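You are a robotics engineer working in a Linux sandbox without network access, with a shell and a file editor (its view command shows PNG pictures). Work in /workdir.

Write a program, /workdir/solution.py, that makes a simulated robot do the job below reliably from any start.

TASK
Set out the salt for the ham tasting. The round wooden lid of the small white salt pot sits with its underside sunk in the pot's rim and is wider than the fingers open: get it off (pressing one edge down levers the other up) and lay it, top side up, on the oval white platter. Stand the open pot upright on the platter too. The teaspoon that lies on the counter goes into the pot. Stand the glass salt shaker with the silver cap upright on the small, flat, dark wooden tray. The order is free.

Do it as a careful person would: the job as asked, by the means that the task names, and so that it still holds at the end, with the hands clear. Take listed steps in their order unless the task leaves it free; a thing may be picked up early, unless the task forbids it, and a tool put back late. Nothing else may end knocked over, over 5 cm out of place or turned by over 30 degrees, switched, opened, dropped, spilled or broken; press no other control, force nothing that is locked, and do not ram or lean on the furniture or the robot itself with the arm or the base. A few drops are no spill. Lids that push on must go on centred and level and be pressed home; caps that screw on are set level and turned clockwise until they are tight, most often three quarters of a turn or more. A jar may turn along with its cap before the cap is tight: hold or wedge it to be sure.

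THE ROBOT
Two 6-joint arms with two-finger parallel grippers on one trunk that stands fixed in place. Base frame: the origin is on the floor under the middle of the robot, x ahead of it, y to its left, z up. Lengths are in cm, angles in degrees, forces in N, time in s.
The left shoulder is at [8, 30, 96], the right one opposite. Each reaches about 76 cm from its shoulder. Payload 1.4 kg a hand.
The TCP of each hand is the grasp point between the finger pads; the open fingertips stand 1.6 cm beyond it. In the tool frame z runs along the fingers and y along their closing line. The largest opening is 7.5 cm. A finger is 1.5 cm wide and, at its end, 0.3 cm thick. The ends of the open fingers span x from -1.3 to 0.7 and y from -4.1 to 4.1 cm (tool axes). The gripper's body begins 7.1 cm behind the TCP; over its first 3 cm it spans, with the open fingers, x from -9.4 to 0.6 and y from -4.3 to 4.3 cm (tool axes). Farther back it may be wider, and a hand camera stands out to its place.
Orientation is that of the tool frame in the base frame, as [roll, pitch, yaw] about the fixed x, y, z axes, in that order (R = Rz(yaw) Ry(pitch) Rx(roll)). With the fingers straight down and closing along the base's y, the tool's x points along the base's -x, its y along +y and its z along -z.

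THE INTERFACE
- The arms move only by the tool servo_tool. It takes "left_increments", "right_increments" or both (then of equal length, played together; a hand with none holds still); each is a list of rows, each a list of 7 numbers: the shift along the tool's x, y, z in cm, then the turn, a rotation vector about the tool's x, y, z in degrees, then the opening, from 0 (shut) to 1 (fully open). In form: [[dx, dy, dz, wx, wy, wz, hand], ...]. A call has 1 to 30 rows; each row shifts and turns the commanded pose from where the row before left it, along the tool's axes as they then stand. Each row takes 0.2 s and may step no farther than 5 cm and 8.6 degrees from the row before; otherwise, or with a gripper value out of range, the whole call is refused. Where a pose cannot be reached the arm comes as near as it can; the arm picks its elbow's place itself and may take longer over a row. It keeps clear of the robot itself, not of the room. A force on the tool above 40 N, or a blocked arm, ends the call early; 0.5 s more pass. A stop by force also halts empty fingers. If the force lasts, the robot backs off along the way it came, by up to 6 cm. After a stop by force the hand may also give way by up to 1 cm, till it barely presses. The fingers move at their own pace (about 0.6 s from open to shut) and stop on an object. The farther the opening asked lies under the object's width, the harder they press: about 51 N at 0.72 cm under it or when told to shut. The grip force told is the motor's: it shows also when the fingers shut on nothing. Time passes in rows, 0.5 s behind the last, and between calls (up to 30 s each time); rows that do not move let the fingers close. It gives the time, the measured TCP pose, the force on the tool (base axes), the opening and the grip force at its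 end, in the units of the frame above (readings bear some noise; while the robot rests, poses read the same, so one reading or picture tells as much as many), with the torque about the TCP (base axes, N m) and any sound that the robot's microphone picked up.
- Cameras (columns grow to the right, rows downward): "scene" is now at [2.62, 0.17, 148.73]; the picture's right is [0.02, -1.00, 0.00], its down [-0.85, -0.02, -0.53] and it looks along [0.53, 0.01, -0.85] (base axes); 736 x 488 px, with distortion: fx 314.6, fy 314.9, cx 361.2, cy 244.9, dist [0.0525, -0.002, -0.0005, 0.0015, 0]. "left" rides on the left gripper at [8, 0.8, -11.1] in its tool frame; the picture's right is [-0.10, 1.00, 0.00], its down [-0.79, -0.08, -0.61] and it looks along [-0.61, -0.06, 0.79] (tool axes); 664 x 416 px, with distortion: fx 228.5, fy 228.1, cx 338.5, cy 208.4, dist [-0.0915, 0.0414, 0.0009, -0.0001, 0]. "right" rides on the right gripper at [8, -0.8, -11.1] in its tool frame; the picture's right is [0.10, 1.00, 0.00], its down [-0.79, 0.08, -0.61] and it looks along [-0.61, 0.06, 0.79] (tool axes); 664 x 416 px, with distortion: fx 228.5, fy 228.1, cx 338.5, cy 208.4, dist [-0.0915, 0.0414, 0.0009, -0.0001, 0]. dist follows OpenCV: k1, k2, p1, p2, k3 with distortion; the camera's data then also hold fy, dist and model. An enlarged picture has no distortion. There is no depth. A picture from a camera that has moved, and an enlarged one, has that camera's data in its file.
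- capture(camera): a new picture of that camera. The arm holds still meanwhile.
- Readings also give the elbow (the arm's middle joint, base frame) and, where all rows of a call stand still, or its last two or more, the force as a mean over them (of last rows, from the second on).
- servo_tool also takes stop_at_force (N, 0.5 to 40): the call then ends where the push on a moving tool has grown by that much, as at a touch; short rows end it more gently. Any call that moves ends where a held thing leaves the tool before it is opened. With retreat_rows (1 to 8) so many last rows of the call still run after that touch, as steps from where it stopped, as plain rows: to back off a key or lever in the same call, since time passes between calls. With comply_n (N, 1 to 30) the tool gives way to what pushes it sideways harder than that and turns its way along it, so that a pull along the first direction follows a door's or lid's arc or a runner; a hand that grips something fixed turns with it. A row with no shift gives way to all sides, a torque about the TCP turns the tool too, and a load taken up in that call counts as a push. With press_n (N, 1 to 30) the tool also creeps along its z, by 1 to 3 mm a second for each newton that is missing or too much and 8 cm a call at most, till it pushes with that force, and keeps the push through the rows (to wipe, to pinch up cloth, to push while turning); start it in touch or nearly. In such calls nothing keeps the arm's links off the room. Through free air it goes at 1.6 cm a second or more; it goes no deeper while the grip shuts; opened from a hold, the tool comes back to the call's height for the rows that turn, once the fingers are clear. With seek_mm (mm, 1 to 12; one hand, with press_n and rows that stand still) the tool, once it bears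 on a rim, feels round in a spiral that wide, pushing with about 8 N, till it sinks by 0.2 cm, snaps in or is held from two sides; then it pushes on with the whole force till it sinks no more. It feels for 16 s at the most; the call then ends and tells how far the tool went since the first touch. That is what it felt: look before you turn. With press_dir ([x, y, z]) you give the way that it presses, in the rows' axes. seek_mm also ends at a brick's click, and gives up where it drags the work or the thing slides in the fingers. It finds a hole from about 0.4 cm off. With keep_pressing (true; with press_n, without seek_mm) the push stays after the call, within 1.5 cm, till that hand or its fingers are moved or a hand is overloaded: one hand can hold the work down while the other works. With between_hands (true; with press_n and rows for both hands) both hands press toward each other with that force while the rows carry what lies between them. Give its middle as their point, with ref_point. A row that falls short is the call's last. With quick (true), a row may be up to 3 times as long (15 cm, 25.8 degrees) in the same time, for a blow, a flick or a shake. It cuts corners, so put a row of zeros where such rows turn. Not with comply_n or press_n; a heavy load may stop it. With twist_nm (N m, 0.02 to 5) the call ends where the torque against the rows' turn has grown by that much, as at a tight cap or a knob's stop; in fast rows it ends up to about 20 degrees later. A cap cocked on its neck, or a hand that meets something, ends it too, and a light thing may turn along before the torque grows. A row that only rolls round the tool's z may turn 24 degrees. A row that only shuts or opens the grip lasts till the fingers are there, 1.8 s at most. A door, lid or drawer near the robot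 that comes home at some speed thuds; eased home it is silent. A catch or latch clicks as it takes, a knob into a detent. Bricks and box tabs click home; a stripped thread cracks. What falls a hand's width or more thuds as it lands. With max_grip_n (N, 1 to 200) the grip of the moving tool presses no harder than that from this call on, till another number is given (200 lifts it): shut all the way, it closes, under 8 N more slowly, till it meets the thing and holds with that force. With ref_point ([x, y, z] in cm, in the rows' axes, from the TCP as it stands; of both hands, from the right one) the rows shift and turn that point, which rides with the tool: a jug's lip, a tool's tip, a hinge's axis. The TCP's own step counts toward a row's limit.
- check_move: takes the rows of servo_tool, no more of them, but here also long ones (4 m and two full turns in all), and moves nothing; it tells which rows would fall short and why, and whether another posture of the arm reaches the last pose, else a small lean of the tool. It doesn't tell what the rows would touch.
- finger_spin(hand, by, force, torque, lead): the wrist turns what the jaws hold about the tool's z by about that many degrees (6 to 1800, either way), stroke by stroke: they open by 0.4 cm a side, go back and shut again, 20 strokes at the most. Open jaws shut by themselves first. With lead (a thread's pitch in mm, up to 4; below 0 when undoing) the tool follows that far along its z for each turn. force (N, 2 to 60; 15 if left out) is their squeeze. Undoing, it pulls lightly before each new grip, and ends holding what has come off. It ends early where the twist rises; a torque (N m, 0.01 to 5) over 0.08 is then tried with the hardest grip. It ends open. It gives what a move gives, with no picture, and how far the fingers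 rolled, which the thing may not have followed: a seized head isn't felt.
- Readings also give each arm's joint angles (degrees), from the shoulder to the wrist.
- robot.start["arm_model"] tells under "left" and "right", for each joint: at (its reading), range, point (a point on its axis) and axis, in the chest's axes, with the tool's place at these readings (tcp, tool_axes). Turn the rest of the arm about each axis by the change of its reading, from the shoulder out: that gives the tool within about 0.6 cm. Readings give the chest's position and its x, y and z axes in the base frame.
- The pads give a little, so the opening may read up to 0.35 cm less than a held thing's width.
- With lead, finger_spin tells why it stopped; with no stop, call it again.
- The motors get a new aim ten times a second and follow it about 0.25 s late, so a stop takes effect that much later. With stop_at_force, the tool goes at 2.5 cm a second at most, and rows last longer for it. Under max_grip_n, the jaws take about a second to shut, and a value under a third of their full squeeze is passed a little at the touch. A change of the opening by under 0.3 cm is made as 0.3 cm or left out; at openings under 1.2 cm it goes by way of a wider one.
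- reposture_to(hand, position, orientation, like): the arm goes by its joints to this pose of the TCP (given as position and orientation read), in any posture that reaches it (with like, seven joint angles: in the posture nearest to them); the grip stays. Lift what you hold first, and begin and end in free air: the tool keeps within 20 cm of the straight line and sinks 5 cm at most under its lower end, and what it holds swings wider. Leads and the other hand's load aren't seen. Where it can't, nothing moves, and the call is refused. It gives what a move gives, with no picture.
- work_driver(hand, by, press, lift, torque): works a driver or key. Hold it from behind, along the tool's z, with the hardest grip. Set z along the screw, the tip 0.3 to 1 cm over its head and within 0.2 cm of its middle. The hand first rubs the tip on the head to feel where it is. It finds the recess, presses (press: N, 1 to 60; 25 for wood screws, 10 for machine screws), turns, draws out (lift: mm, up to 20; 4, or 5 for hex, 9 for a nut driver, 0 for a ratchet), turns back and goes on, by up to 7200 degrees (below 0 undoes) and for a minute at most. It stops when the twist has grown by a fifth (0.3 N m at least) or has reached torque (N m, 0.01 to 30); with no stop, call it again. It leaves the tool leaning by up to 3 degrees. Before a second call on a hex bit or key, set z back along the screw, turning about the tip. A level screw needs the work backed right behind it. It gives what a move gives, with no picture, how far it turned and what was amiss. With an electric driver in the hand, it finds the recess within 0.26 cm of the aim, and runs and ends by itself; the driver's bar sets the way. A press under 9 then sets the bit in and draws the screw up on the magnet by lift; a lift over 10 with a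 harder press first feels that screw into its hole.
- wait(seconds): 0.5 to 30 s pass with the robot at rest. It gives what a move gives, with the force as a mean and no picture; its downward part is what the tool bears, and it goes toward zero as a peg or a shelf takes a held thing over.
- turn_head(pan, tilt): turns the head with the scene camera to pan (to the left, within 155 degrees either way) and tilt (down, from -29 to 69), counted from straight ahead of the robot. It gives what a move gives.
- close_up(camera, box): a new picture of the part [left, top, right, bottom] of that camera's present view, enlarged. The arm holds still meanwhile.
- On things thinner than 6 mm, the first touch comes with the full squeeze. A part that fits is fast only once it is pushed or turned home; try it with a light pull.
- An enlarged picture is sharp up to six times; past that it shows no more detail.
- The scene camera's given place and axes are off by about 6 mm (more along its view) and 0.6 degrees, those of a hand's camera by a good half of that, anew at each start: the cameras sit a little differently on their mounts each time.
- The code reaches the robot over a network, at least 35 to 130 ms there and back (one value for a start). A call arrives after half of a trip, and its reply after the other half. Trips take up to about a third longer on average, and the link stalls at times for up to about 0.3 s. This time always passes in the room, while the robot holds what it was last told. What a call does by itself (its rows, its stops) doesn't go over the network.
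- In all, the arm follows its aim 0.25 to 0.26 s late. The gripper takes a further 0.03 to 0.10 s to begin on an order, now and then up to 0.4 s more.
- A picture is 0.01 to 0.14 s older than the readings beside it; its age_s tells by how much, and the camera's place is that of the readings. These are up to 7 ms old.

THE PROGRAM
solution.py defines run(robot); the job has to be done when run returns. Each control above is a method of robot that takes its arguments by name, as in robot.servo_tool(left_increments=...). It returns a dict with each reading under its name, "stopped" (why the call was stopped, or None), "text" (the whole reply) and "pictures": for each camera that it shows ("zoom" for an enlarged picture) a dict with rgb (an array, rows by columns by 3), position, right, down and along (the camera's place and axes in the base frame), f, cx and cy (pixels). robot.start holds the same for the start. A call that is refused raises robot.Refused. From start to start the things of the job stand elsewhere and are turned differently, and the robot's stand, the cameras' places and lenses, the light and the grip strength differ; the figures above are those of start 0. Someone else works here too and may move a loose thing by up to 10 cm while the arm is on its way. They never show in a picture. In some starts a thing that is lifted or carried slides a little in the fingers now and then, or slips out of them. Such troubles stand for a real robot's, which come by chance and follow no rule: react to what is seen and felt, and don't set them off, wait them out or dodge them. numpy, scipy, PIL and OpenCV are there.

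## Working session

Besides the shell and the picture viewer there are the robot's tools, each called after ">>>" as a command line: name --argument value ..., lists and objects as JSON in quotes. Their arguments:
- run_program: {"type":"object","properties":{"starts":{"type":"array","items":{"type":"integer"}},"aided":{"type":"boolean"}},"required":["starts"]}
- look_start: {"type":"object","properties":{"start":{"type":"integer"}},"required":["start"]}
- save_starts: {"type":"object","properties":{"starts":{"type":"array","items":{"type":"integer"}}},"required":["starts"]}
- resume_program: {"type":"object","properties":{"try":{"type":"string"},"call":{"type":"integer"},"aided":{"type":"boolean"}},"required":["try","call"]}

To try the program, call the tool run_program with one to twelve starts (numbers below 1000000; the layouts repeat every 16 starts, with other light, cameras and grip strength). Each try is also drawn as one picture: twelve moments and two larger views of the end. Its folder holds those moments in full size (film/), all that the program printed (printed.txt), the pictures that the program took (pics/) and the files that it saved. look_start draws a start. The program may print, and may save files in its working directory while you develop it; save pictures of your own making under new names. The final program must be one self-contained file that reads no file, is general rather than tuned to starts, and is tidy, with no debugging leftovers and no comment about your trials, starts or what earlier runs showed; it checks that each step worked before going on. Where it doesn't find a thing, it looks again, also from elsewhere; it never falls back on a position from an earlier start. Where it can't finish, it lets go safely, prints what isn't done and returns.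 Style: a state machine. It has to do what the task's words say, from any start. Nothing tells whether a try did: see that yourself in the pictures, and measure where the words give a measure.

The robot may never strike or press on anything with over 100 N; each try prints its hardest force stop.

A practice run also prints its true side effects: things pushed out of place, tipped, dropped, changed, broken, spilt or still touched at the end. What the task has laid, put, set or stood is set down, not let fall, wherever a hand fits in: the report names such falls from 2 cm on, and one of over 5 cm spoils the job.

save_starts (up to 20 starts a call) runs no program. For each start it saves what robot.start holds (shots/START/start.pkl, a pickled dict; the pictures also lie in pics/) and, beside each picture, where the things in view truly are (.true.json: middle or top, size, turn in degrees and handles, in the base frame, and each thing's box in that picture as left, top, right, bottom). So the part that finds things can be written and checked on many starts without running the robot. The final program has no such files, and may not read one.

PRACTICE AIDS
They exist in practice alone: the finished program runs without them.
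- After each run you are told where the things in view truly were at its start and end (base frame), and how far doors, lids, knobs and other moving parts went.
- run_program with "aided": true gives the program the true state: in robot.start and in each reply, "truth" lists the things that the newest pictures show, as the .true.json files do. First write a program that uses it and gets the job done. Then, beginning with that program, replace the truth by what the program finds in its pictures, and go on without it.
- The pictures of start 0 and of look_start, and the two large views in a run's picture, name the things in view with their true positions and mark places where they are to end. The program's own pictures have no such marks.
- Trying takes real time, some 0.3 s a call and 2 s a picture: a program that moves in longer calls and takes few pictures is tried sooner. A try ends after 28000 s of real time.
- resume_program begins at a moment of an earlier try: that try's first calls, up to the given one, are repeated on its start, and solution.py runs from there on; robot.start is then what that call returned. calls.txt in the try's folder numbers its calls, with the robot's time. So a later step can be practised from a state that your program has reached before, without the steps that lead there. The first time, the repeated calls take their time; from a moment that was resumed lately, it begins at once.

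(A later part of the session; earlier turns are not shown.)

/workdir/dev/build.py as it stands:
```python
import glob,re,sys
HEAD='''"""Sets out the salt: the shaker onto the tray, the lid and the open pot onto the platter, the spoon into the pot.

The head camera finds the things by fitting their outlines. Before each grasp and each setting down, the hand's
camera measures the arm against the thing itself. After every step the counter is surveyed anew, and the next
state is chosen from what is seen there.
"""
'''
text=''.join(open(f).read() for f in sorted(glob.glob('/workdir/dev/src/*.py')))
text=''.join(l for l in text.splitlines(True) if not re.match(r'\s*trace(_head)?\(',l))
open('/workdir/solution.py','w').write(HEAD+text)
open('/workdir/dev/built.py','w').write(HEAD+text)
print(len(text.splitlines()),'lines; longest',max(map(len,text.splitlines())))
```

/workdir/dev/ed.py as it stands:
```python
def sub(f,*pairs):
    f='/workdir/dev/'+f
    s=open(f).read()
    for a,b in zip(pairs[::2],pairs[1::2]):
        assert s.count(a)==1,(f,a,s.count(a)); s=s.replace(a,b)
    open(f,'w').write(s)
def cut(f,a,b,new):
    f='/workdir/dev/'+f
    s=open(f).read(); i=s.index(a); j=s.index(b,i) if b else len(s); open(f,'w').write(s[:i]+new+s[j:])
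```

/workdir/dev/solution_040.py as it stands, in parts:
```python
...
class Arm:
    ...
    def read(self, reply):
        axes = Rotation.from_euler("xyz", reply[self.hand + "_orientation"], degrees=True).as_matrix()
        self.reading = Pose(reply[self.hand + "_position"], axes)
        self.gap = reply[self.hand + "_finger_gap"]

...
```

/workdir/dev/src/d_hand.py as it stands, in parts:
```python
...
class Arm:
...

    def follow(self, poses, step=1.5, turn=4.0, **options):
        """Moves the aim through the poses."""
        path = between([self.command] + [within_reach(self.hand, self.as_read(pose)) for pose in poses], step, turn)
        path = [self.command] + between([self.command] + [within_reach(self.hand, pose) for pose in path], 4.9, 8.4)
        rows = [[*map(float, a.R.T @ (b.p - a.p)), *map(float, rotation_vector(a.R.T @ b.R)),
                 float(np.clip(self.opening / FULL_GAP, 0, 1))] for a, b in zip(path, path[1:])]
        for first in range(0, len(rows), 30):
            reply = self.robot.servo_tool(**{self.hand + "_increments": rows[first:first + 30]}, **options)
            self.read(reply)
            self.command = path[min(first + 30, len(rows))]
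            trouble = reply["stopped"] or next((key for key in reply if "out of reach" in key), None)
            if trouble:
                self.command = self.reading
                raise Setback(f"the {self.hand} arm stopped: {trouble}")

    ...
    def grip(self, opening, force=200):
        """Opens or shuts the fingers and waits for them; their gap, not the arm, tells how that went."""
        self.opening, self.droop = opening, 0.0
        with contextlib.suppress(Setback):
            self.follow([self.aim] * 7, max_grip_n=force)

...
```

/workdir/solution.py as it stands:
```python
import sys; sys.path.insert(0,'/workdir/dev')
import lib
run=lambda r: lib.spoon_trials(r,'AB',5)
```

```bash
cd /workdir/dev; python build.py; cmp /workdir/solution.py solution_040.py && cmp /workdir/solution.py ../runs/040_start124/solution.py && echo same-as-tested
python - <<'E'
import ast,re,collections
src=open('/workdir/solution.py').read(); t=ast.parse(src)
words=collections.Counter(re.findall(r'[A-Za-z_]\w*',src))
for n in ast.walk(t):
    if isinstance(n,(ast.FunctionDef,ast.ClassDef)) and words[n.name]<2: print('unused def',n.name)
    if isinstance(n,ast.FunctionDef):
        used={x.id for x in ast.walk(n) if isinstance(x,ast.Name) and isinstance(x.ctx,ast.Load)}
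        for a in n.args.args:
            if a.arg not in used and a.arg!='self': print('unused arg',n.name,a.arg)
        for x in ast.walk(n):
            if isinstance(x,ast.Name) and isinstance(x.ctx,ast.Store) and x.id not in used and x.id!='_': print('unused var',n.name,x.id)
for n in t.body:
    if isinstance(n,ast.Assign):
        for x in ast.walk(n.targets[0]):
            if isinstance(x,ast.Name) and words[x.id]<2: print('unused const',x.id)
E
grep -n "grip(\|print(\|import " /workdir/solution.py; grep -n "#" /workdir/solution.py | cut -c1-140; sed -n 20,100p src/a_geometry.py; cat src/c_view.py
```

```text
1398 lines; longest 120
same-as-tested
unused def __matmul__
7:import contextlib
8:import itertools
9:import math
11:import cv2
12:import numpy as np
13:from scipy.spatial.transform import Rotation
579:    def grip(self, opening, force=200):
1112:                print(f"{state.__name__}: {trouble}")
1150:        self.arm.grip(0)
1155:        self.check_grip()
1165:    def check_grip(self):
1176:        self.check_grip()
1193:        self.check_grip()
1236:        self.arm.grip(self.opening)
1273:        print("Not done: " + "; ".join(left) if left else "The salt is set out.")
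1337:        self.arm.grip(LID_GAP)
19:# ---------------------------------------------------------------- geometry
101:# ---------------------------------------------------------------- the things
103:# A tint weighs the steps of lightness, warmth, redness and lightness either way, from inside an outline to outside.
131:# A shape is a list of convex parts (points, tint), the upper ones first. Its origin is the middle of its foot.
170:# ---------------------------------------------------------------- the arms
179:# Joints: swing, shoulder, elbow, wrist pitch, wrist yaw, wrist roll.
182:# Balls (x, y, z, radius) in the tool frame that cover a finger and the rest of the hand.
291:# ---------------------------------------------------------------- pictures
470:# ---------------------------------------------------------------- moving and looking with one arm
658:# ---------------------------------------------------------------- choosing grasps
663:# Grips on the spoon: place on the handle, opening, cost.
922:# ---------------------------------------------------------------- finding the things from the head
1084:# ---------------------------------------------------------------- the job
1088:SLIDES = {"shaker": 4.5, "pot": 1.5}  # how far these can slide down and still be held
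1115:    # ------------------------------------------------------------ shared moves
1240:    # ------------------------------------------------------------ states
    """The level unit vector with this bearing."""
    a = math.radians(degrees)
    return np.array([math.cos(a), math.sin(a), 0.0])


def bearing(v):
    return math.degrees(math.atan2(v[1], v[0]))


def wrap(degrees):
    return (degrees + 180) % 360 - 180


def spin(axis, degrees):
    """The rotation about the x (0), y (1) or z (2) axis."""
    c, s = math.cos(math.radians(degrees)), math.sin(math.radians(degrees))
    i, j = (axis + 1) % 3, (axis + 2) % 3
    R = np.eye(3)
    R[i, i], R[i, j], R[j, i], R[j, j] = c, -s, s, c
    return R


def rotation(vector):
    return cv2.Rodrigues(np.radians(np.asarray(vector, float)))[0]


def rotation_vector(R):
    return Rotation.from_matrix(R).as_rotvec(degrees=True)


class Pose:
    def __init__(self, p, R=None):
        self.p = np.array(p, float)
        self.R = np.eye(3) if R is None else R

    def __matmul__(self, other):
        if isinstance(other, Pose):
            return Pose(self.p + self.R @ other.p, self.R @ other.R)
        return self.p + np.asarray(other, float) @ self.R.T

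    def inverse(self):
        return Pose(-self.R.T @ self.p, self.R.T)

    def moved(self, shift):
        return Pose(self.p + shift, self.R)

    def backed(self, distance):
        return self.moved(-distance * self.R[:, 2])

    def toward(self, other, share):
        turn = rotation(share * rotation_vector(self.R.T @ other.R))
        return Pose(self.p + share * (other.p - self.p), self.R @ turn)

    def apart(self, other):
        """Distance and angle to the other pose."""
        cosine = (np.trace(self.R.T @ other.R) - 1) / 2
        return np.linalg.norm(other.p - self.p), math.degrees(math.acos(np.clip(cosine, -1, 1)))

    def tilt(self):
        return math.degrees(math.acos(np.clip(self.R[2, 2], -1, 1)))


ORIGIN = Pose([0, 0, 0])


def between(poses, step, turn):
    """The poses along straight lines through the given ones, without the first."""
    out = []
    for a, b in zip(poses, poses[1:]):
        distance, angle = a.apart(b)
        n = max(1, math.ceil(distance / step), math.ceil(angle / turn))
        out += [a.toward(b, (i + 1) / n) for i in range(n)]
    return out


# ---------------------------------------------------------------- pictures

def bilinear(image, uv):
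    flat = np.asarray(uv, np.float32).reshape(-1, 2)
    padded = np.resize(flat, (-(-len(flat) // 1000), 1000, 2))
    values = cv2.remap(image, padded, None, cv2.INTER_LINEAR, borderMode=cv2.BORDER_REPLICATE)
    return values.reshape(-1, *image.shape[2:])[:len(flat)].reshape(uv.shape[:-1] + image.shape[2:])


def lattice(reaches, step):
    counts = (int(reach / step + 1e-6) for reach in reaches)
    return step * np.array(list(itertools.product(*(range(-n, n + 1) for n in counts))), float)


class View:
    """An undistorted picture as maps of lightness, warmth and redness, with its camera.

    Of an outline's 160 points, so many are needed in view for a fit to count in full.
    """

    def __init__(self, picture, needed=15):
        self.needed = needed
        self.camera = Pose(picture["position"], np.column_stack([picture[k] for k in ("right", "down", "along")]))
        self.focal = np.array([picture["f"], picture.get("fy", picture["f"])], float)
        self.centre = np.array([picture["cx"], picture["cy"]], float)
        rgb = np.asarray(picture["rgb"], np.float32)
        self.usable = np.ones(rgb.shape[:2], np.float32)
        if picture.get("dist") is not None:
            K = np.array([[self.focal[0], 0, self.centre[0]], [0, self.focal[1], self.centre[1]], [0, 0, 1]])
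            distortion = np.array(picture["dist"], float)
            maps = cv2.initUndistortRectifyMap(K, distortion, None, K, rgb.shape[1::-1], cv2.CV_32FC1)
            rgb = cv2.remap(rgb, *maps, cv2.INTER_LINEAR, borderMode=cv2.BORDER_REPLICATE)
            self.usable = cv2.remap(self.usable, *maps, cv2.INTER_NEAREST)
        self.usable[[0, 1, -2, -1]] = self.usable[:, [0, 1, -2, -1]] = 0
        self.rgb = rgb
        red, green, blue = cv2.split(cv2.GaussianBlur(rgb, (0, 0), 0.7))
        total = red + green + blue + 20
        self.maps = np.dstack([np.log(total), (red - blue) / total, (red - 2 * green + blue) / total])

    def project(self, points):
        local = self.camera.inverse() @ points
        return self.centre + self.focal * local[..., :2] / np.maximum(local[..., 2:], 1.0)

    def scale(self, point):
        """Pixels to the centimetre at the point."""
        return self.focal[0] / np.maximum((point - self.camera.p) @ self.camera.R[:, 2], 1.0)

    def sees(self, uv):
        return bilinear(self.usable, uv) > 0.99

    def hide(self, shape, pose, margin=3):
        """Leaves out the part of the picture that the shape covers."""
        for points, _ in shape:
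            hull = cv2.convexHull(np.clip(self.project(pose @ points), -5000, 5000).astype(np.int32))
            cv2.fillConvexPoly(self.usable, hull, 0)
            cv2.polylines(self.usable, [hull], True, 0, 2 * margin + 1)

    def outline(self, shape, pose, count=160, whole=False):
        """Points of the shape on its visible outline, their outward normals in the picture and their tints."""
        hulls = []
        for points, tint in shape:
            uv = self.project(pose @ points)
            order = cv2.convexHull(uv.astype(np.float32), returnPoints=False)[:, 0]
            hulls.append((points[order], uv[order], tint))
        spacing = min(900.0, sum(cv2.arcLength(uv.astype(np.float32), True) for _, uv, _ in hulls)) / count
        found = []
        for k, (points, uv, tint) in enumerate(hulls):
            sides = np.roll(uv, -1, 0) - uv
            lengths = np.linalg.norm(sides, axis=1) + 1e-9
            starts = np.r_[0, np.cumsum(lengths)]
            along = np.arange(spacing / 2, starts[-1], spacing)
            i = np.searchsorted(starts, along) - 1
            share = ((along - starts[i]) / lengths[i])[:, None]
            normals = sides[i, ::-1] * [1, -1] / lengths[i, None]
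            beyond = uv[i] + share * sides[i] + 0.7 * normals
            keep = self.sees(beyond) | whole
            for j, (_, cover, other_tint) in enumerate(hulls):
                if j < k or j > k and other_tint is tint:
                    edges, offsets = np.roll(cover, -1, 0) - cover, beyond[:, None] - cover
                    keep &= np.any(edges[:, 0] * offsets[..., 1] < edges[:, 1] * offsets[..., 0], axis=1)
            spots = points[i] + share * (np.roll(points, -1, 0) - points)[i]
            found.append(np.c_[spots, normals, np.tile(tint, (len(i), 1))][keep])
        return np.split(np.vstack(found), [3, 5], axis=1)

    def contrast(self, uv, normals, tints, width, maps=None):
        """How well the picture steps from the tint to something else at these points, from 0 to 1."""
        maps = self.maps if maps is None else maps
        step = bilinear(maps, uv - width * normals) - bilinear(maps, uv + width * normals)
        strength = np.sum(step * tints[..., :3], -1) + tints[..., 3] * np.abs(step[..., 0])
        return np.maximum(strength, 0) / (1 + np.abs(strength)) * self.sees(uv)

    def search(self, shape, poses, shifts, slack, count, whole=False):
        """Those of the poses, shifted by those of the shifts, with which the outline lies best on edges."""
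        width = max(1.0, slack * self.scale(np.mean([pose.p for pose in poses], 0)))
        maps, found = cv2.GaussianBlur(self.maps, (0, 0), width / 2), []
        for pose in poses:
            points, normals, tints = self.outline(shape, pose, 50 if whole else 70, whole)
            if len(points) < 8:
                continue
            uv = self.project((pose @ points)[None] + shifts[:, None])
            seen = self.sees(uv).sum(1)
            scores = self.contrast(uv, normals, tints, width, maps).sum(1) / np.maximum(seen, 0.7 * len(points))
            for _ in range(count):
                best = np.argmax(scores)
                found.append((scores[best], pose.moved(shifts[best]), uv[best]))
                scores[np.abs(uv - uv[best]).mean((1, 2)) < 1.5 * width] = -1
        return [pose for _, pose, _ in sorted(found, key=lambda entry: -entry[0])[:count]]

    def edges(self, shape, pose, reach):
        """Outline points with their normals, the offset to the best edge, and its contrast.

        Offsets count in pixels, or in coarser steps where the thing is very near.
        """
        points, normals, tints = self.outline(shape, pose)
        coarse = np.clip(self.scale(pose @ points) / 15, 1, 3)[:, None]
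        normals = normals * coarse
        offsets = np.linspace(-reach, reach, 21)
        uv = self.project(pose @ points)[:, None] + offsets[:, None] * normals[:, None]
        contrast = self.contrast(uv, normals[:, None], tints[:, None], max(1.2, reach / 6))
        raw = contrast / (1 - contrast)
        best = np.clip(np.argmax(contrast * (1 - 0.3 * (offsets / reach) ** 2), 1), 1, len(offsets) - 2)
        near = np.abs(offsets - offsets[best, None]) <= 2.0
        weights = near * raw ** 4 + 1e-12 * near
        return points, normals / coarse ** 2, (weights @ offsets) / weights.sum(1), contrast[np.arange(len(best)), best]

    def fit(self, shape, pose, freedom, start=None, pivot=None):
        """Moves the shape's outline onto the picture's edges, beginning at the start.

        The freedom is how far it may be off the pose: cm along x, y and z, and degrees about them at the pivot.
        Gives the pose and the share of the outline that then lies on edges.
        """
        freedom, start, pivot = np.asarray(freedom, float), start or pose, pose.p if pivot is None else pivot

        def placed(delta):
            turn = rotation(delta[3:])
            return Pose(pivot + turn @ (pose.p - pivot) + delta[:3], turn @ pose.R)

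        change = np.r_[0, 0, 0, rotation_vector(start.R @ pose.R.T)]
        change[:3] = start.p - placed(change).p
        for reach in (9, 7, 7, 5, 4, 3, 3):
            if len(self.outline(shape, placed(change))[0]) < 15:
                return pose, 0.0
            points, normals, offsets, contrast = self.edges(shape, placed(change), reach)
            uv = self.project(placed(change) @ points)
            slopes = np.column_stack([np.sum((self.project(placed(change + 0.01 * freedom * axis) @ points) - uv)
                                             * normals, 1) / 0.01 for axis in np.eye(6)])
            past, step = change / np.maximum(freedom, 1e-9), np.zeros(6)
            for _ in range(5):
                weights = 0.2 * contrast / (1 + ((offsets - slopes @ step) / (reach / 3)) ** 2) ** 2
                step = np.linalg.solve(slopes.T @ (slopes * weights[:, None]) + np.eye(6),
                                       slopes.T @ (weights * offsets) - past)
            change = change + step * freedom
        _, _, offsets, contrast = self.edges(shape, placed(change), 4)
        return placed(change), np.sum((np.abs(offsets) < 1.6) & (contrast > 0.4)) / max(len(offsets), self.needed)

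    def find(self, shape, poses, spread, freedom, count=4, step=None):
        """The best fit within the spread (along x, y and z) of any of the poses."""
        step = step or max(0.15, max(spread) / 7)
        starts = self.search(shape, poses, lattice(spread, step), 0.75 * step, count) or poses[:1]
        return max((self.fit(shape, start, freedom) for start in starts), key=lambda fit: fit[1])

    def find_known(self, shape, pose, doubt):
        """The best fit of a thing with a known pose; the doubt, up to 1, is how far off the camera's pose may be."""
        pivot = self.camera.p
        poses = [Pose(pivot, rotation(doubt * turn)) @ pose.moved(-pivot) for turn in lattice((6, 6, 0), 6)]
        starts = self.search(shape, poses, doubt * lattice((2.8, 2.8, 2.0), 0.4), 0.1 + 0.2 * doubt, 8)
        freedom = doubt * np.array([1.5, 1.5, 1.5, 5, 5, 4])
        return max((self.fit(shape, pose, freedom, start, pivot) for start in [pose] + starts), key=lambda fit: fit[1])

    def keep_wood(self, counter_points):
        """Leaves out all that is less warm or less red than the counter at these points."""
        maps = cv2.GaussianBlur(self.maps, (0, 0), 2.5)
        uv = self.project(counter_points)
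        if self.sees(uv).any():
            counter = np.percentile(bilinear(maps, uv[self.sees(uv)]), 60, axis=0)
            wood = np.all(maps[..., 1:] > counter[1:] - [0.07, 0.018], axis=-1).astype(np.uint8)
            self.usable *= cv2.erode(cv2.dilate(wood, np.ones((3, 3))), np.ones((9, 9)))
```

```bash
cd /workdir/dev; python - <<'E'
from ed import *
sub('src/d_hand.py','def grip(self, opening, force=200):','def grip(self, opening):','self.follow([self.aim] * 7, max_grip_n=force)','self.follow([self.aim] * 7)',
 'def follow(self, poses, step=1.5, turn=4.0, **options):','def follow(self, poses, step=1.5, turn=4.0):','rows[first:first + 30]}, **options)','rows[first:first + 30]})')
E
python build.py; cp ../solution.py solution_045.py; diff solution_040.py solution_045.py; grep -n "follow(.*=" ../solution.py
```

```text
1398 lines; longest 120
516c516
<     def follow(self, poses, step=1.5, turn=4.0, **options):
---
>     def follow(self, poses, step=1.5, turn=4.0):
523c523
<             reply = self.robot.servo_tool(**{self.hand + "_increments": rows[first:first + 30]}, **options)
---
>             reply = self.robot.servo_tool(**{self.hand + "_increments": rows[first:first + 30]})
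579c579
<     def grip(self, opening, force=200):
---
>     def grip(self, opening):
583c583
<             self.follow([self.aim] * 7, max_grip_n=force)
---
>             self.follow([self.aim] * 7)
516:    def follow(self, poses, step=1.5, turn=4.0):
600:        self.follow(max(paths, key=lambda entry: entry[0])[1], 4.5, 8.0)
1399:        self.arm.follow([clear, clear.backed(6 if self.task == "shaker" else 4)], 1.0)
```

>>> run_program --starts '[136,137,138,139,140,141,142,143,144,145,146,147]'

```text
start 136: the program ran to its end; ended at 268 s after 185 calls; force stops 0; side effects: none; picture: runs/045_start136/film.png
truly, at the start (base frame, cm): salt bowl lid middle [45.0, 1.6, 96.4], turned -90.0 degrees; serving platter middle [64.5, -15.4, 91.4], turned -90.0 degrees; teaspoon middle [43.0, -14.8, 90.7], turned -45.0 degrees; salt bowl middle [45.0, 1.6, 93.0], turned -90.0 degrees; salt shaker middle [37.8, -27.6, 96.1], turned 64.0 degrees; mill tray middle [53.0, -38.4, 90.4], turned 0.0 degrees; salt shaker cap middle [37.8, -27.6, 102.6], turned 64.0 degrees; hob four zone key middle [40.8, 53.8, 90.6], slid to -0.0 (shut 0.0, open 0.2); hob three zone key middle [40.8, 57.8, 90.6], slid to -0.0 (shut 0.0, open 0.2); hob top drawer middle [54.3, 67.0, 71.1], slid to 0.0 (shut 0.0, open 41.0)
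truly, at the end (base frame, cm): salt bowl lid middle [66.1, -8.0, 91.8], turned -110.0 degrees; serving platter middle [64.5, -15.4, 91.4], turned -90.0 degrees; teaspoon middle [66.3, -19.5, 95.5], turned -151.0 degrees; salt bowl middle [63.8, -20.5, 93.6], turned -103.0 degrees; salt shaker middle [53.6, -38.6, 97.0], turned 50.0 degrees; mill tray middle [53.0, -38.4, 90.4], turned 0.0 degrees; hob four zone key middle [40.8, 53.8, 90.6], slid to -0.0 (shut 0.0, open 0.2); hob three zone key middle [40.8, 57.8, 90.6], slid to -0.0 (shut 0.0, open 0.2); hob two zone key middle [40.8, 61.8, 90.6], slid to -0.0 (shut 0.0, open 0.2); hob one zone key middle [40.8, 65.8, 90.6], slid to -0.0 (shut 0.0, open 0.2); salt shaker cap middle [53.6, -38.6, 103.5], turned 50.0 degrees; hob plus key middle [40.8, 71.8, 90.6], slid to -0.0 (shut 0.0, open 0.2); hob minus key middle [40.8, 75.8, 90.6], slid to -0.0 (shut 0.0, open 0.2); hob power key middle [40.8, 79.8, 90.6], slid to -0.0 (shut 0.0, open 0.2)
truly, parts that move: hob four zone key slides from 0 (shut) to 2 (open) mm: -0 at the start, -0 to -0 on the way, -0 at the end; hob three zone key slides from 0 (shut) to 2 (open) mm: -0 at the start, -0 to -0 on the way, -0 at the end; hob top drawer slides from 0 (shut) to 410 (open) mm: 0 at the start, 0 to 0 on the way, 0 at the end; hob two zone key slides from 0 (shut) to 2 (open) mm: -0 at the start, -0 to -0 on the way, -0 at the end; hob one zone key slides from 0 (shut) to 2 (open) mm: -0 at the start, -0 to -0 on the way, -0 at the end; hob plus key slides from 0 (shut) to 2 (open) mm: -0 at the start, -0 to -0 on the way, -0 at the end; hob minus key slides from 0 (shut) to 2 (open) mm: -0 at the start, -0 to -0 on the way, -0 at the end; hob power key slides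 from 0 (shut) to 2 (open) mm: -0 at the start, -0 to -0 on the way, -0 at the end
The salt is set out.

start 137: the program ran to its end; ended at 322 s after 188 calls; force stops 0; side effects: none; picture: runs/045_start137/film.png
truly, at the start (base frame, cm): salt bowl lid middle [40.0, 16.1, 96.4], turned -90.0 degrees; serving platter middle [59.5, -0.9, 91.4], turned -90.0 degrees; teaspoon middle [37.1, -11.3, 90.7], turned -157.0 degrees; salt bowl middle [40.0, 16.1, 93.0], turned -90.0 degrees; salt shaker middle [41.2, -20.1, 96.1], turned -15.0 degrees; mill tray middle [58.9, -33.0, 90.4], turned 52.0 degrees; hob four zone key middle [35.8, 53.8, 90.6], slid to -0.0 (shut 0.0, open 0.2); hob three zone key middle [35.8, 57.8, 90.6], slid to -0.0 (shut 0.0, open 0.2); salt shaker cap middle [41.2, -20.1, 102.6], turned -15.0 degrees; hob two zone key middle [35.8, 61.8, 90.6], slid to -0.0 (shut 0.0, open 0.2); hob one zone key middle [35.8, 65.8, 90.6], slid to -0.0 (shut 0.0, open 0.2); spoon rest middle [71.3, 28.5, 91.0], turned -90.0 degrees
truly, at the end (base frame, cm): salt bowl lid middle [59.3, -8.6, 91.8], turned -99.0 degrees; serving platter middle [59.4, -0.7, 91.4], turned -88.0 degrees; teaspoon middle [61.0, 4.7, 95.5], turned -165.0 degrees; salt bowl middle [58.4, 4.0, 93.6], turned -115.0 degrees; salt shaker middle [59.4, -33.5, 97.0], turned -33.0 degrees; mill tray middle [58.9, -33.0, 90.4], turned 52.0 degrees; hob four zone key middle [35.8, 53.8, 90.6], slid to -0.0 (shut 0.0, open 0.2); salt shaker cap middle [59.4, -33.5, 103.5], turned -33.0 degrees
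truly, parts that move: hob four zone key slides from 0 (shut) to 2 (open) mm: -0 at the start, -0 to -0 on the way, -0 at the end; hob three zone key slides from 0 (shut) to 2 (open) mm: -0 at the start, -0 to -0 on the way, -0 at the end; hob two zone key slides from 0 (shut) to 2 (open) mm: -0 at the start, -0 to -0 on the way, -0 at the end; hob one zone key slides from 0 (shut) to 2 (open) mm: -0 at the start, -0 to -0 on the way, -0 at the end; hob plus key slides from 0 (shut) to 2 (open) mm: -0 at the start, -0 to -0 on the way, -0 at the end; hob minus key slides from 0 (shut) to 2 (open) mm: -0 at the start, -0 to -0 on the way, -0 at the end; hob power key slides from 0 (shut) to 2 (open) mm: -0 at the start, -0 to -0 on the way, -0 at the end; linen top drawer slides from 0 (shut) to 410 (open) mm: 0 at the start, 0 to 0 on the way, 0 at the end
take_spoon: the spoon is not where it was seen
The salt is set out.

start 138: the program ran to its end; ended at 276 s after 181 calls; force stops 0; side effects: none; picture: runs/045_start138/film.png
truly, at the start (base frame, cm): salt bowl lid middle [50.0, -11.9, 96.4], turned -90.0 degrees; serving platter middle [69.5, -28.9, 91.4], turned -90.0 degrees; teaspoon middle [48.6, -33.5, 90.7], turned 160.0 degrees; salt bowl middle [50.0, -11.9, 93.0], turned -90.0 degrees; salt shaker middle [43.2, -43.1, 96.1], turned 95.0 degrees; mill tray middle [48.5, -55.2, 90.4], turned -71.0 degrees; hob four zone key middle [45.8, 33.8, 90.6], slid to -0.0 (shut 0.0, open 0.2); hob two zone key middle [45.8, 41.8, 90.6], slid to -0.0 (shut 0.0, open 0.2); hob one zone key middle [45.8, 45.8, 90.6], slid to -0.0 (shut 0.0, open 0.2); hob plus key middle [45.8, 51.8, 90.6], slid to -0.0 (shut 0.0, open 0.2);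 hob minus key middle [45.8, 55.8, 90.6], slid to -0.0 (shut 0.0, open 0.2); hob top drawer middle [59.3, 47.0, 71.1], slid to 0.0 (shut 0.0, open 41.0); linen top drawer middle [56.9, -28.5, 58.0], slid to 0.0 (shut 0.0, open 41.0)
truly, at the end (base frame, cm): salt bowl lid middle [69.5, -21.6, 91.7], turned -110.0 degrees; serving platter middle [69.5, -28.9, 91.4], turned -90.0 degrees; teaspoon middle [71.0, -34.4, 95.6], turned 177.0 degrees; salt bowl middle [68.0, -34.2, 93.6], turned -119.0 degrees; salt shaker middle [49.1, -55.5, 97.0], turned 84.0 degrees; mill tray middle [48.5, -55.2, 90.4], turned -71.0 degrees; salt shaker cap middle [49.1, -55.5, 103.5], turned 84.0 degrees; hob one zone key middle [45.8, 45.8, 90.6], slid to -0.0 (shut 0.0, open 0.2); hob plus key middle [45.8, 51.8, 90.6], slid to -0.0 (shut 0.0, open 0.2); hob two zone key middle [45.8, 41.8, 90.6], slid to -0.0 (shut 0.0, open 0.2); hob minus key middle [45.8, 55.8, 90.6], slid to -0.0 (shut 0.0, open 0.2); hob three zone key middle [45.8, 37.8, 90.6], slid to -0.0 (shut 0.0, open 0.2); hob power key middle [45.8, 59.8, 90.6], slid to -0.0 (shut 0.0, open 0.2); hob four zone key middle [45.8, 33.8, 90.6], slid to -0.0 (shut 0.0, open 0.2)
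truly, parts that move: hob four zone key slides from 0 (shut) to 2 (open) mm: -0 at the start, -0 to -0 on the way, -0 at the end; hob two zone key slides from 0 (shut) to 2 (open) mm: -0 at the start, -0 to -0 on the way, -0 at the end; hob one zone key slides from 0 (shut) to 2 (open) mm: -0 at the start, -0 to -0 on the way, -0 at the end; hob plus key slides from 0 (shut) to 2 (open) mm: -0 at the start, -0 to -0 on the way, -0 at the end; hob minus key slides from 0 (shut) to 2 (open) mm: -0 at the start, -0 to -0 on the way, -0 at the end; hob top drawer slides from 0 (shut) to 410 (open) mm: 0 at the start, 0 to 0 on the way, 0 at the end; linen top drawer slides from 0 (shut) to 410 (open) mm: 0 at the start, 0 to 0 on the way, 0 at the end; hob three zone key slides from 0 (shut) to 2 (open) mm: -0 at the start, -0 to -0 on the way, -0 at the end
The salt is set out.

start 139: the program ran to its end; ended at 271 s after 174 calls; force stops 0; side effects: none; picture: runs/045_start139/film.png
truly, at the start (base frame, cm): salt bowl lid middle [50.0, -0.5, 96.4], turned -90.0 degrees; serving platter middle [69.5, -17.5, 91.4], turned -90.0 degrees; teaspoon middle [43.3, -16.5, 90.7], turned 78.0 degrees; salt bowl middle [50.0, -0.5, 93.0], turned -90.0 degrees; salt shaker middle [47.0, -29.9, 96.1], turned -91.0 degrees; mill tray middle [58.0, -40.5, 90.4], turned 0.0 degrees; salt shaker cap middle [47.0, -29.9, 102.6], turned -91.0 degrees; hob four zone key middle [45.8, 53.8, 90.6], slid to -0.0 (shut 0.0, open 0.2); hob three zone key middle [45.8, 57.8, 90.6], slid to -0.0 (shut 0.0, open 0.2); linen top drawer middle [56.9, -8.5, 58.0], slid to 0.0 (shut 0.0, open 41.0)
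truly, at the end (base frame, cm): salt bowl lid middle [70.4, -10.2, 91.7], turned -105.0 degrees; serving platter middle [69.5, -17.5, 91.4], turned -90.0 degrees; teaspoon middle [70.2, -20.7, 95.6], turned -109.0 degrees; salt bowl middle [68.9, -23.5, 93.6], turned -137.0 degrees; salt shaker middle [58.6, -40.6, 97.0], turned -102.0 degrees; mill tray middle [58.0, -40.5, 90.4], turned 0.0 degrees; hob four zone key middle [45.8, 53.8, 90.6], slid to -0.0 (shut 0.0, open 0.2); hob three zone key middle [45.8, 57.8, 90.6], slid to -0.0 (shut 0.0, open 0.2); hob two zone key middle [45.8, 61.8, 90.6], slid to -0.0 (shut 0.0, open 0.2); hob one zone key middle [45.8, 65.8, 90.6], slid to -0.0 (shut 0.0, open 0.2); salt shaker cap middle [58.6, -40.6, 103.5], turned -102.0 degrees
truly, parts that move: hob four zone key slides from 0 (shut) to 2 (open) mm: -0 at the start, -0 to -0 on the way, -0 at the end; hob three zone key slides from 0 (shut) to 2 (open) mm: -0 at the start, -0 to -0 on the way, -0 at the end; linen top drawer slides from 0 (shut) to 410 (open) mm: 0 at the start, 0 to 0 on the way, 0 at the end; hob two zone key slides from 0 (shut) to 2 (open) mm: -0 at the start, -0 to -0 on the way, -0 at the end; hob one zone key slides from 0 (shut) to 2 (open) mm: -0 at the start, -0 to -0 on the way, -0 at the end; hob plus key slides from 0 (shut) to 2 (open) mm: -0 at the start, -0 to -0 on the way, -0 at the end; tap lever turns from 0 (shut) to 60 (open) degrees: 0 at the start, 0 to 0 on the way, 0 at the end
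The salt is set out.

start 140: the program ran to its end; ended at 272 s after 179 calls; force stops 0; side effects: none; picture: runs/045_start140/film.png
truly, at the start (base frame, cm): salt bowl lid middle [50.0, 28.2, 96.4], turned -90.0 degrees; serving platter middle [69.5, 11.2, 91.4], turned -90.0 degrees; teaspoon middle [45.8, 11.1, 90.7], turned 64.0 degrees; salt bowl middle [50.0, 28.2, 93.0], turned -90.0 degrees; salt shaker middle [43.6, -14.0, 96.1], turned -13.0 degrees; mill tray middle [63.5, -15.2, 90.4], turned -15.0 degrees; salt shaker cap middle [43.6, -14.0, 102.6], turned -13.0 degrees
truly, at the end (base frame, cm): salt bowl lid middle [69.0, 3.8, 91.7], turned -107.0 degrees; serving platter middle [69.4, 11.3, 91.4], turned -89.0 degrees; teaspoon middle [70.2, 14.7, 95.5], turned 128.0 degrees; salt bowl middle [68.4, 16.6, 93.6], turned -139.0 degrees; salt shaker middle [63.9, -15.1, 97.0], turned -26.0 degrees; mill tray middle [63.5, -15.2, 90.4], turned -15.0 degrees; hob four zone key middle [45.8, 63.8, 90.6], slid to -0.0 (shut 0.0, open 0.2); hob three zone key middle [45.8, 67.8, 90.6], slid to -0.0 (shut 0.0, open 0.2); hob two zone key middle [45.8, 71.8, 90.6], slid to -0.0 (shut 0.0, open 0.2)
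truly, parts that move: hob four zone key slides from 0 (shut) to 2 (open) mm: -0 at the start, -0 to -0 on the way, -0 at the end; hob three zone key slides from 0 (shut) to 2 (open) mm: -0 at the start, -0 to -0 on the way, -0 at the end; hob two zone key slides from 0 (shut) to 2 (open) mm: -0 at the start, -0 to -0 on the way, -0 at the end; linen top drawer slides from 0 (shut) to 410 (open) mm: 0 at the start, 0 to 0 on the way, 0 at the end
The salt is set out.

start 141: the program ran to its end; ended at 345 s after 212 calls; force stops 0; side effects: none; picture: runs/045_start141/film.png
truly, at the start (base frame, cm): salt bowl lid middle [50.0, 9.9, 96.4], turned -90.0 degrees; serving platter middle [69.5, -7.1, 91.4], turned -90.0 degrees; teaspoon middle [45.4, -2.8, 90.7], turned -21.0 degrees; salt bowl middle [50.0, 9.9, 93.0], turned -90.0 degrees; salt shaker middle [43.1, -12.7, 96.1], turned -23.0 degrees; mill tray middle [46.8, -25.9, 90.4], turned 98.0 degrees; salt shaker cap middle [43.1, -12.7, 102.6], turned -23.0 degrees; hob two zone key middle [45.8, 71.8, 90.6], slid to -0.0 (shut 0.0, open 0.2)
truly, at the end (base frame, cm): salt bowl lid middle [70.6, 0.4, 91.7], turned -110.0 degrees; serving platter middle [69.5, -7.1, 91.4], turned -90.0 degrees; teaspoon middle [70.7, -15.6, 95.5], turned 93.0 degrees; salt bowl middle [68.7, -12.3, 93.6], turned -96.0 degrees; salt shaker middle [47.1, -25.6, 97.0], turned -42.0 degrees; mill tray middle [46.8, -25.9, 90.4], turned 98.0 degrees; salt shaker cap middle [47.1, -25.6, 103.5], turned -42.0 degrees; hob four zone key middle [45.8, 63.8, 90.6], slid to -0.0 (shut 0.0, open 0.2); hob three zone key middle [45.8, 67.8, 90.6], slid to -0.0 (shut 0.0, open 0.2)
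truly, parts that move: hob two zone key slides from 0 (shut) to 2 (open) mm: -0 at the start, -0 to -0 on the way, -0 at the end; hob one zone key slides from 0 (shut) to 2 (open) mm: -0 at the start, -0 to -0 on the way, -0 at the end; hob four zone key slides from 0 (shut) to 2 (open) mm: -0 at the start, -0 to -0 on the way, -0 at the end; hob three zone key slides from 0 (shut) to 2 (open) mm: -0 at the start, -0 to -0 on the way, -0 at the end; linen top drawer slides from 0 (shut) to 410 (open) mm: 0 at the start, 0 to 0 on the way, 0 at the end
dip_spoon: the left arm stopped: stopped in row 8 (left hand): the held thing left the tool; the commanded pose is now the measured one
The salt is set out.

start 142: the program ran to its end; ended at 276 s after 183 calls; force stops 0; side effects: none; picture: runs/045_start142/film.png
truly, at the start (base frame, cm): salt bowl lid middle [50.0, -1.0, 96.4], turned -90.0 degrees; serving platter middle [69.5, -18.0, 91.4], turned -90.0 degrees; teaspoon middle [47.5, -18.0, 90.7], turned 78.0 degrees; salt bowl middle [50.0, -1.0, 93.0], turned -90.0 degrees; salt shaker middle [42.9, -31.4, 96.1], turned 7.0 degrees; mill tray middle [45.3, -47.4, 90.4], turned 61.0 degrees; hob four zone key middle [45.8, 33.8, 90.6], slid to -0.0 (shut 0.0, open 0.2); hob one zone key middle [45.8, 45.8, 90.6], slid to -0.0 (shut 0.0, open 0.2); hob plus key middle [45.8, 51.8, 90.6], slid to -0.0 (shut 0.0, open 0.2); hob minus key middle [45.8, 55.8, 90.6], slid to -0.0 (shut 0.0, open 0.2); hob top drawer middle [59.3, 47.0, 71.1], slid to 0.0 (shut 0.0, open 41.0); linen top drawer middle [56.9, -28.5, 58.0], slid to 0.0 (shut 0.0, open 41.0)
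truly, at the end (base frame, cm): salt bowl lid middle [70.6, -10.8, 91.7], turned -103.0 degrees; serving platter middle [69.5, -18.0, 91.4], turned -90.0 degrees; teaspoon middle [70.6, -21.8, 95.5], turned -127.0 degrees; salt bowl middle [68.8, -23.9, 93.6], turned -79.0 degrees; salt shaker middle [45.3, -47.5, 97.0], turned -15.0 degrees; mill tray middle [45.3, -47.4, 90.4], turned 61.0 degrees; salt shaker cap middle [45.3, -47.5, 103.5], turned -15.0 degrees; hob one zone key middle [45.8, 45.8, 90.6], slid to -0.0 (shut 0.0, open 0.2); hob plus key middle [45.8, 51.8, 90.6], slid to -0.0 (shut 0.0, open 0.2); hob two zone key middle [45.8, 41.8, 90.6], slid to -0.0 (shut 0.0, open 0.2); hob minus key middle [45.8, 55.8, 90.6], slid to -0.0 (shut 0.0, open 0.2); hob three zone key middle [45.8, 37.8, 90.6], slid to -0.0 (shut 0.0, open 0.2); hob power key middle [45.8, 59.8, 90.6], slid to -0.0 (shut 0.0, open 0.2); hob four zone key middle [45.8, 33.8, 90.6], slid to -0.0 (shut 0.0, open 0.2)
truly, parts that move: hob four zone key slides from 0 (shut) to 2 (open) mm: -0 at the start, -0 to -0 on the way, -0 at the end; hob one zone key slides from 0 (shut) to 2 (open) mm: -0 at the start, -0 to -0 on the way, -0 at the end; hob plus key slides from 0 (shut) to 2 (open) mm: -0 at the start, -0 to -0 on the way, -0 at the end; hob minus key slides from 0 (shut) to 2 (open) mm: -0 at the start, -0 to -0 on the way, -0 at the end; hob top drawer slides from 0 (shut) to 410 (open) mm: 0 at the start, 0 to 0 on the way, 0 at the end; linen top drawer slides from 0 (shut) to 410 (open) mm: 0 at the start, 0 to 0 on the way, 0 at the end; hob two zone key slides from 0 (shut) to 2 (open) mm: -0 at the start, -0 to -0 on the way, -0 at the end; hob three zone key slides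 from 0 (shut) to 2 (open) mm: -0 at the start, -0 to -0 on the way, -0 at the end
The salt is set out.

start 143: the program ran to its end; ended at 321 s after 198 calls; force stops 0; side effects: none; picture: runs/045_start143/film.png
truly, at the start (base frame, cm): salt bowl lid middle [50.0, 32.7, 96.4], turned -90.0 degrees; serving platter middle [69.5, 15.7, 91.4], turned -90.0 degrees; teaspoon middle [48.9, 15.5, 90.7], turned 64.0 degrees; salt bowl middle [50.0, 32.7, 93.0], turned -90.0 degrees; salt shaker middle [47.1, -1.6, 96.1], turned 76.0 degrees; mill tray middle [58.0, -7.3, 90.4], turned 0.0 degrees; hob four zone key middle [45.8, 83.8, 90.6], slid to -0.0 (shut 0.0, open 0.2); hob three zone key middle [45.8, 87.8, 90.6], slid to -0.0 (shut 0.0, open 0.2); salt shaker cap middle [47.1, -1.6, 102.6], turned 76.0 degrees; hob two zone key middle [45.8, 91.8, 90.6], slid to -0.0 (shut 0.0, open 0.2); hob one zone key middle [45.8, 95.8, 90.6], slid to -0.0 (shut 0.0, open 0.2); sink cupboard door middle [41.3, -39.0, 46.4], turned to 0.0 degrees (shut 0.0, open 100.0)
truly, at the end (base frame, cm): salt bowl lid middle [69.3, 8.4, 91.7], turned -109.0 degrees; serving platter middle [69.4, 15.8, 91.4], turned -89.0 degrees; teaspoon middle [69.8, 20.1, 95.4], turned 126.0 degrees; salt bowl middle [68.5, 21.8, 93.6], turned -140.0 degrees; salt shaker middle [57.8, -7.0, 97.0], turned 68.0 degrees; mill tray middle [58.0, -7.3, 90.4], turned 0.0 degrees
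truly, parts that move: hob four zone key slides from 0 (shut) to 2 (open) mm: -0 at the start, -0 to -0 on the way, -0 at the end; hob three zone key slides from 0 (shut) to 2 (open) mm: -0 at the start, -0 to -0 on the way, -0 at the end; hob two zone key slides from 0 (shut) to 2 (open) mm: -0 at the start, -0 to -0 on the way, -0 at the end; hob one zone key slides from 0 (shut) to 2 (open) mm: -0 at the start, -0 to -0 on the way, -0 at the end; sink cupboard door turns from 0 (shut) to 100 (open) degrees: 0 at the start, 0 to 0 on the way, 0 at the end; linen top drawer slides from 0 (shut) to 410 (open) mm: 0 at the start, 0 to 0 on the way, 0 at the end
dip_spoon: the left arm stopped: stopped in row 1 (left hand): the held thing left the tool; the commanded pose is now the measured one
The salt is set out.

start 144: the program ran to its end; ended at 276 s after 176 calls; force stops 0; side effects: none; picture: runs/045_start144/film.png
truly, at the start (base frame, cm): salt bowl lid middle [50.0, 27.6, 96.4], turned -90.0 degrees; serving platter middle [69.5, 10.6, 91.4], turned -90.0 degrees; teaspoon middle [44.4, 5.5, 90.7], turned -119.0 degrees; salt bowl middle [50.0, 27.6, 93.0], turned -90.0 degrees; salt shaker middle [44.8, -12.3, 96.1], turned -1.0 degrees; mill tray middle [50.5, -24.0, 90.4], turned 7.0 degrees; salt shaker cap middle [44.8, -12.3, 102.6], turned -1.0 degrees
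truly, at the end (base frame, cm): salt bowl lid middle [69.9, 3.1, 91.7], turned -111.0 degrees; serving platter middle [69.4, 10.7, 91.4], turned -89.0 degrees; teaspoon middle [70.3, 14.7, 95.6], turned 152.0 degrees; salt bowl middle [67.8, 16.1, 93.6], turned -120.0 degrees; salt shaker middle [51.1, -24.0, 97.0], turned -18.0 degrees; mill tray middle [50.5, -24.0, 90.4], turned 7.0 degrees; hob four zone key middle [45.8, 63.8, 90.6], slid to -0.0 (shut 0.0, open 0.2); hob three zone key middle [45.8, 67.8, 90.6], slid to -0.0 (shut 0.0, open 0.2); hob two zone key middle [45.8, 71.8, 90.6], slid to -0.0 (shut 0.0, open 0.2); salt shaker cap middle [51.1, -24.0, 103.5], turned -18.0 degrees; hob one zone key middle [45.8, 75.8, 90.6], slid to -0.0 (shut 0.0, open 0.2)
truly, parts that move: hob four zone key slides from 0 (shut) to 2 (open) mm: -0 at the start, -0 to -0 on the way, -0 at the end; hob three zone key slides from 0 (shut) to 2 (open) mm: -0 at the start, -0 to -0 on the way, -0 at the end; hob two zone key slides from 0 (shut) to 2 (open) mm: -0 at the start, -0 to -0 on the way, -0 at the end; hob one zone key slides from 0 (shut) to 2 (open) mm: -0 at the start, -0 to -0 on the way, -0 at the end; linen top drawer slides from 0 (shut) to 410 (open) mm: 0 at the start, 0 to 0 on the way, 0 at the end
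The salt is set out.

start 145: the program ran to its end; ended at 272 s after 183 calls; force stops 0; side effects: none; picture: runs/045_start145/film.png
truly, at the start (base frame, cm): salt bowl lid middle [50.0, 34.8, 96.4], turned -90.0 degrees; serving platter middle [69.5, 17.8, 91.4], turned -90.0 degrees; teaspoon middle [46.4, 15.5, 90.7], turned 93.0 degrees; salt bowl middle [50.0, 34.8, 93.0], turned -90.0 degrees; salt shaker middle [47.8, 3.4, 96.1], turned 53.0 degrees; mill tray middle [49.4, -15.9, 90.4], turned -46.0 degrees; hob four zone key middle [45.8, 73.8, 90.6], slid to -0.0 (shut 0.0, open 0.2); hob three zone key middle [45.8, 77.8, 90.6], slid to -0.0 (shut 0.0, open 0.2); hob two zone key middle [45.8, 81.8, 90.6], slid to -0.0 (shut 0.0, open 0.2); hob one zone key middle [45.8, 85.8, 90.6], slid to -0.0 (shut 0.0, open 0.2); hob plus key middle [45.8, 91.8, 90.6], slid to -0.0 (shut 0.0, open 0.2); salt shaker cap middle [47.8, 3.4, 102.6], turned 53.0 degrees
truly, at the end (base frame, cm): salt bowl lid middle [68.7, 10.7, 91.7], turned -112.0 degrees; serving platter middle [69.5, 17.9, 91.4], turned -89.0 degrees; teaspoon middle [70.8, 21.5, 95.6], turned 126.0 degrees; salt bowl middle [69.0, 23.8, 93.6], turned -141.0 degrees; salt shaker middle [49.9, -15.7, 97.0], turned 32.0 degrees; mill tray middle [49.4, -15.9, 90.4], turned -46.0 degrees; hob four zone key middle [45.8, 73.8, 90.6], slid to -0.0 (shut 0.0, open 0.2); hob three zone key middle [45.8, 77.8, 90.6], slid to -0.0 (shut 0.0, open 0.2)
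truly, parts that move: hob four zone key slides from 0 (shut) to 2 (open) mm: -0 at the start, -0 to -0 on the way, -0 at the end; hob three zone key slides from 0 (shut) to 2 (open) mm: -0 at the start, -0 to -0 on the way, -0 at the end; hob two zone key slides from 0 (shut) to 2 (open) mm: -0 at the start, -0 to -0 on the way, -0 at the end; hob one zone key slides from 0 (shut) to 2 (open) mm: -0 at the start, -0 to -0 on the way, -0 at the end; hob plus key slides from 0 (shut) to 2 (open) mm: -0 at the start, -0 to -0 on the way, -0 at the end; linen top drawer slides from 0 (shut) to 410 (open) mm: 0 at the start, 0 to 0 on the way, 0 at the end
The salt is set out.

start 146: the program ran to its end; ended at 271 s after 177 calls; force stops 0; side effects: none; picture: runs/045_start146/film.png
truly, at the start (base frame, cm): salt bowl lid middle [41.9, 17.0, 96.4], turned -90.0 degrees; serving platter middle [61.4, 0.0, 91.4], turned -90.0 degrees; teaspoon middle [39.1, -1.6, 90.7], turned -59.0 degrees; salt bowl middle [41.9, 17.0, 93.0], turned -90.0 degrees; salt shaker middle [45.1, -14.2, 96.1], turned -83.0 degrees; mill tray middle [51.8, -29.4, 90.4], turned -128.0 degrees; hob four zone key middle [40.8, 58.8, 90.6], slid to -0.0 (shut 0.0, open 0.2); hob three zone key middle [40.8, 62.8, 90.6], slid to -0.0 (shut 0.0, open 0.2); salt shaker cap middle [45.1, -14.2, 102.6], turned -83.0 degrees
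truly, at the end (base frame, cm): salt bowl lid middle [61.2, -7.4, 91.7], turned -98.0 degrees; serving platter middle [61.3, 0.1, 91.4], turned -89.0 degrees; teaspoon middle [60.8, 1.9, 95.6], turned 102.0 degrees; salt bowl middle [59.9, 5.4, 93.6], turned -122.0 degrees; salt shaker middle [52.3, -29.6, 97.0], turned -103.0 degrees; mill tray middle [51.8, -29.4, 90.4], turned -128.0 degrees; hob four zone key middle [40.8, 58.8, 90.6], slid to -0.0 (shut 0.0, open 0.2); salt shaker cap middle [52.3, -29.6, 103.5], turned -103.0 degrees
truly, parts that move: hob four zone key slides from 0 (shut) to 2 (open) mm: -0 at the start, -0 to -0 on the way, -0 at the end; hob three zone key slides from 0 (shut) to 2 (open) mm: -0 at the start, -0 to -0 on the way, -0 at the end; hob two zone key slides from 0 (shut) to 2 (open) mm: -0 at the start, -0 to -0 on the way, -0 at the end; hob one zone key slides from 0 (shut) to 2 (open) mm: -0 at the start, -0 to -0 on the way, -0 at the end; hob plus key slides from 0 (shut) to 2 (open) mm: -0 at the start, -0 to -0 on the way, -0 at the end; linen top drawer slides from 0 (shut) to 410 (open) mm: 0 at the start, 0 to 0 on the way, 0 at the end
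The salt is set out.

start 147: the program ran to its end; ended at 324 s after 201 calls; force stops 0; side effects: none; picture: runs/045_start147/film.png
truly, at the start (base frame, cm): salt bowl lid middle [50.0, 4.2, 96.4], turned -90.0 degrees; serving platter middle [69.5, -12.8, 91.4], turned -90.0 degrees; teaspoon middle [44.6, -7.1, 90.7], turned 13.0 degrees; salt bowl middle [50.0, 4.2, 93.0], turned -90.0 degrees; salt shaker middle [52.5, -22.2, 96.1], turned 124.0 degrees; mill tray middle [47.9, -34.8, 90.4], turned -81.0 degrees; salt shaker cap middle [52.5, -22.2, 102.6], turned 124.0 degrees; hob four zone key middle [45.8, 53.8, 90.6], slid to -0.0 (shut 0.0, open 0.2); hob three zone key middle [45.8, 57.8, 90.6], slid to -0.0 (shut 0.0, open 0.2)
truly, at the end (base frame, cm): salt bowl lid middle [70.5, -5.2, 91.8], turned -106.0 degrees; serving platter middle [69.5, -12.8, 91.4], turned -90.0 degrees; teaspoon middle [69.5, -15.1, 95.6], turned -108.0 degrees; salt bowl middle [68.8, -18.2, 93.6], turned -137.0 degrees; salt shaker middle [48.9, -34.8, 97.0], turned 109.0 degrees; mill tray middle [48.0, -34.8, 90.4], turned -81.0 degrees; hob four zone key middle [45.8, 53.8, 90.6], slid to -0.0 (shut 0.0, open 0.2); hob three zone key middle [45.8, 57.8, 90.6], slid to -0.0 (shut 0.0, open 0.2); salt shaker cap middle [48.9, -34.8, 103.5], turned 109.0 degrees; hob two zone key middle [45.8, 61.8, 90.6], slid to -0.0 (shut 0.0, open 0.2); hob one zone key middle [45.8, 65.8, 90.6], slid to -0.0 (shut 0.0, open 0.2); hob plus key middle [45.8, 71.8, 90.6], slid to -0.0 (shut 0.0, open 0.2)
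truly, parts that move: hob four zone key slides from 0 (shut) to 2 (open) mm: -0 at the start, -0 to -0 on the way, -0 at the end; hob three zone key slides from 0 (shut) to 2 (open) mm: -0 at the start, -0 to -0 on the way, -0 at the end; hob two zone key slides from 0 (shut) to 2 (open) mm: -0 at the start, -0 to -0 on the way, -0 at the end; hob one zone key slides from 0 (shut) to 2 (open) mm: -0 at the start, -0 to -0 on the way, -0 at the end; hob plus key slides from 0 (shut) to 2 (open) mm: -0 at the start, -0 to -0 on the way, -0 at the end; linen top drawer slides from 0 (shut) to 410 (open) mm: 0 at the start, 0 to 0 on the way, 0 at the end
take_spoon: the spoon is not where it was seen
The salt is set out.
```

```bash
cd /workdir/runs; python - <<'E'
from PIL import Image, ImageDraw
import glob,json
ds=sorted(glob.glob('045_start*'))
W,H=390,260
M=Image.new('RGB',(4*W,5*H))
def put(f,i,label):
    im=Image.open(f).convert('RGB').resize((W,H),Image.LANCZOS)
    ImageDraw.Draw(im).text((4,4),label,fill=(255,255,0)); M.paste(im,(i%4*W,i//4*H))
for i,d in enumerate(ds): put(sorted(glob.glob(d+'/pics/*_zoom.png'))[-2],i,d+' end')
for c,s in enumerate((137,141,143,147)):
    z=sorted(glob.glob(f'045_start{s}/pics/*_zoom.png'))
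    put(z[2],12+c,f'{s} before setback'); put(z[3],16+c,f'{s} after setback')
M.save('/workdir/dev/ends_045.png')
E
cmp /workdir/solution.py 045_start147/solution.py && echo "solution.py is the tested file"; grep -n -E "open\(|truth|pickle|sys\.path" /workdir/solution.py
```

```text
solution.py is the tested file
```

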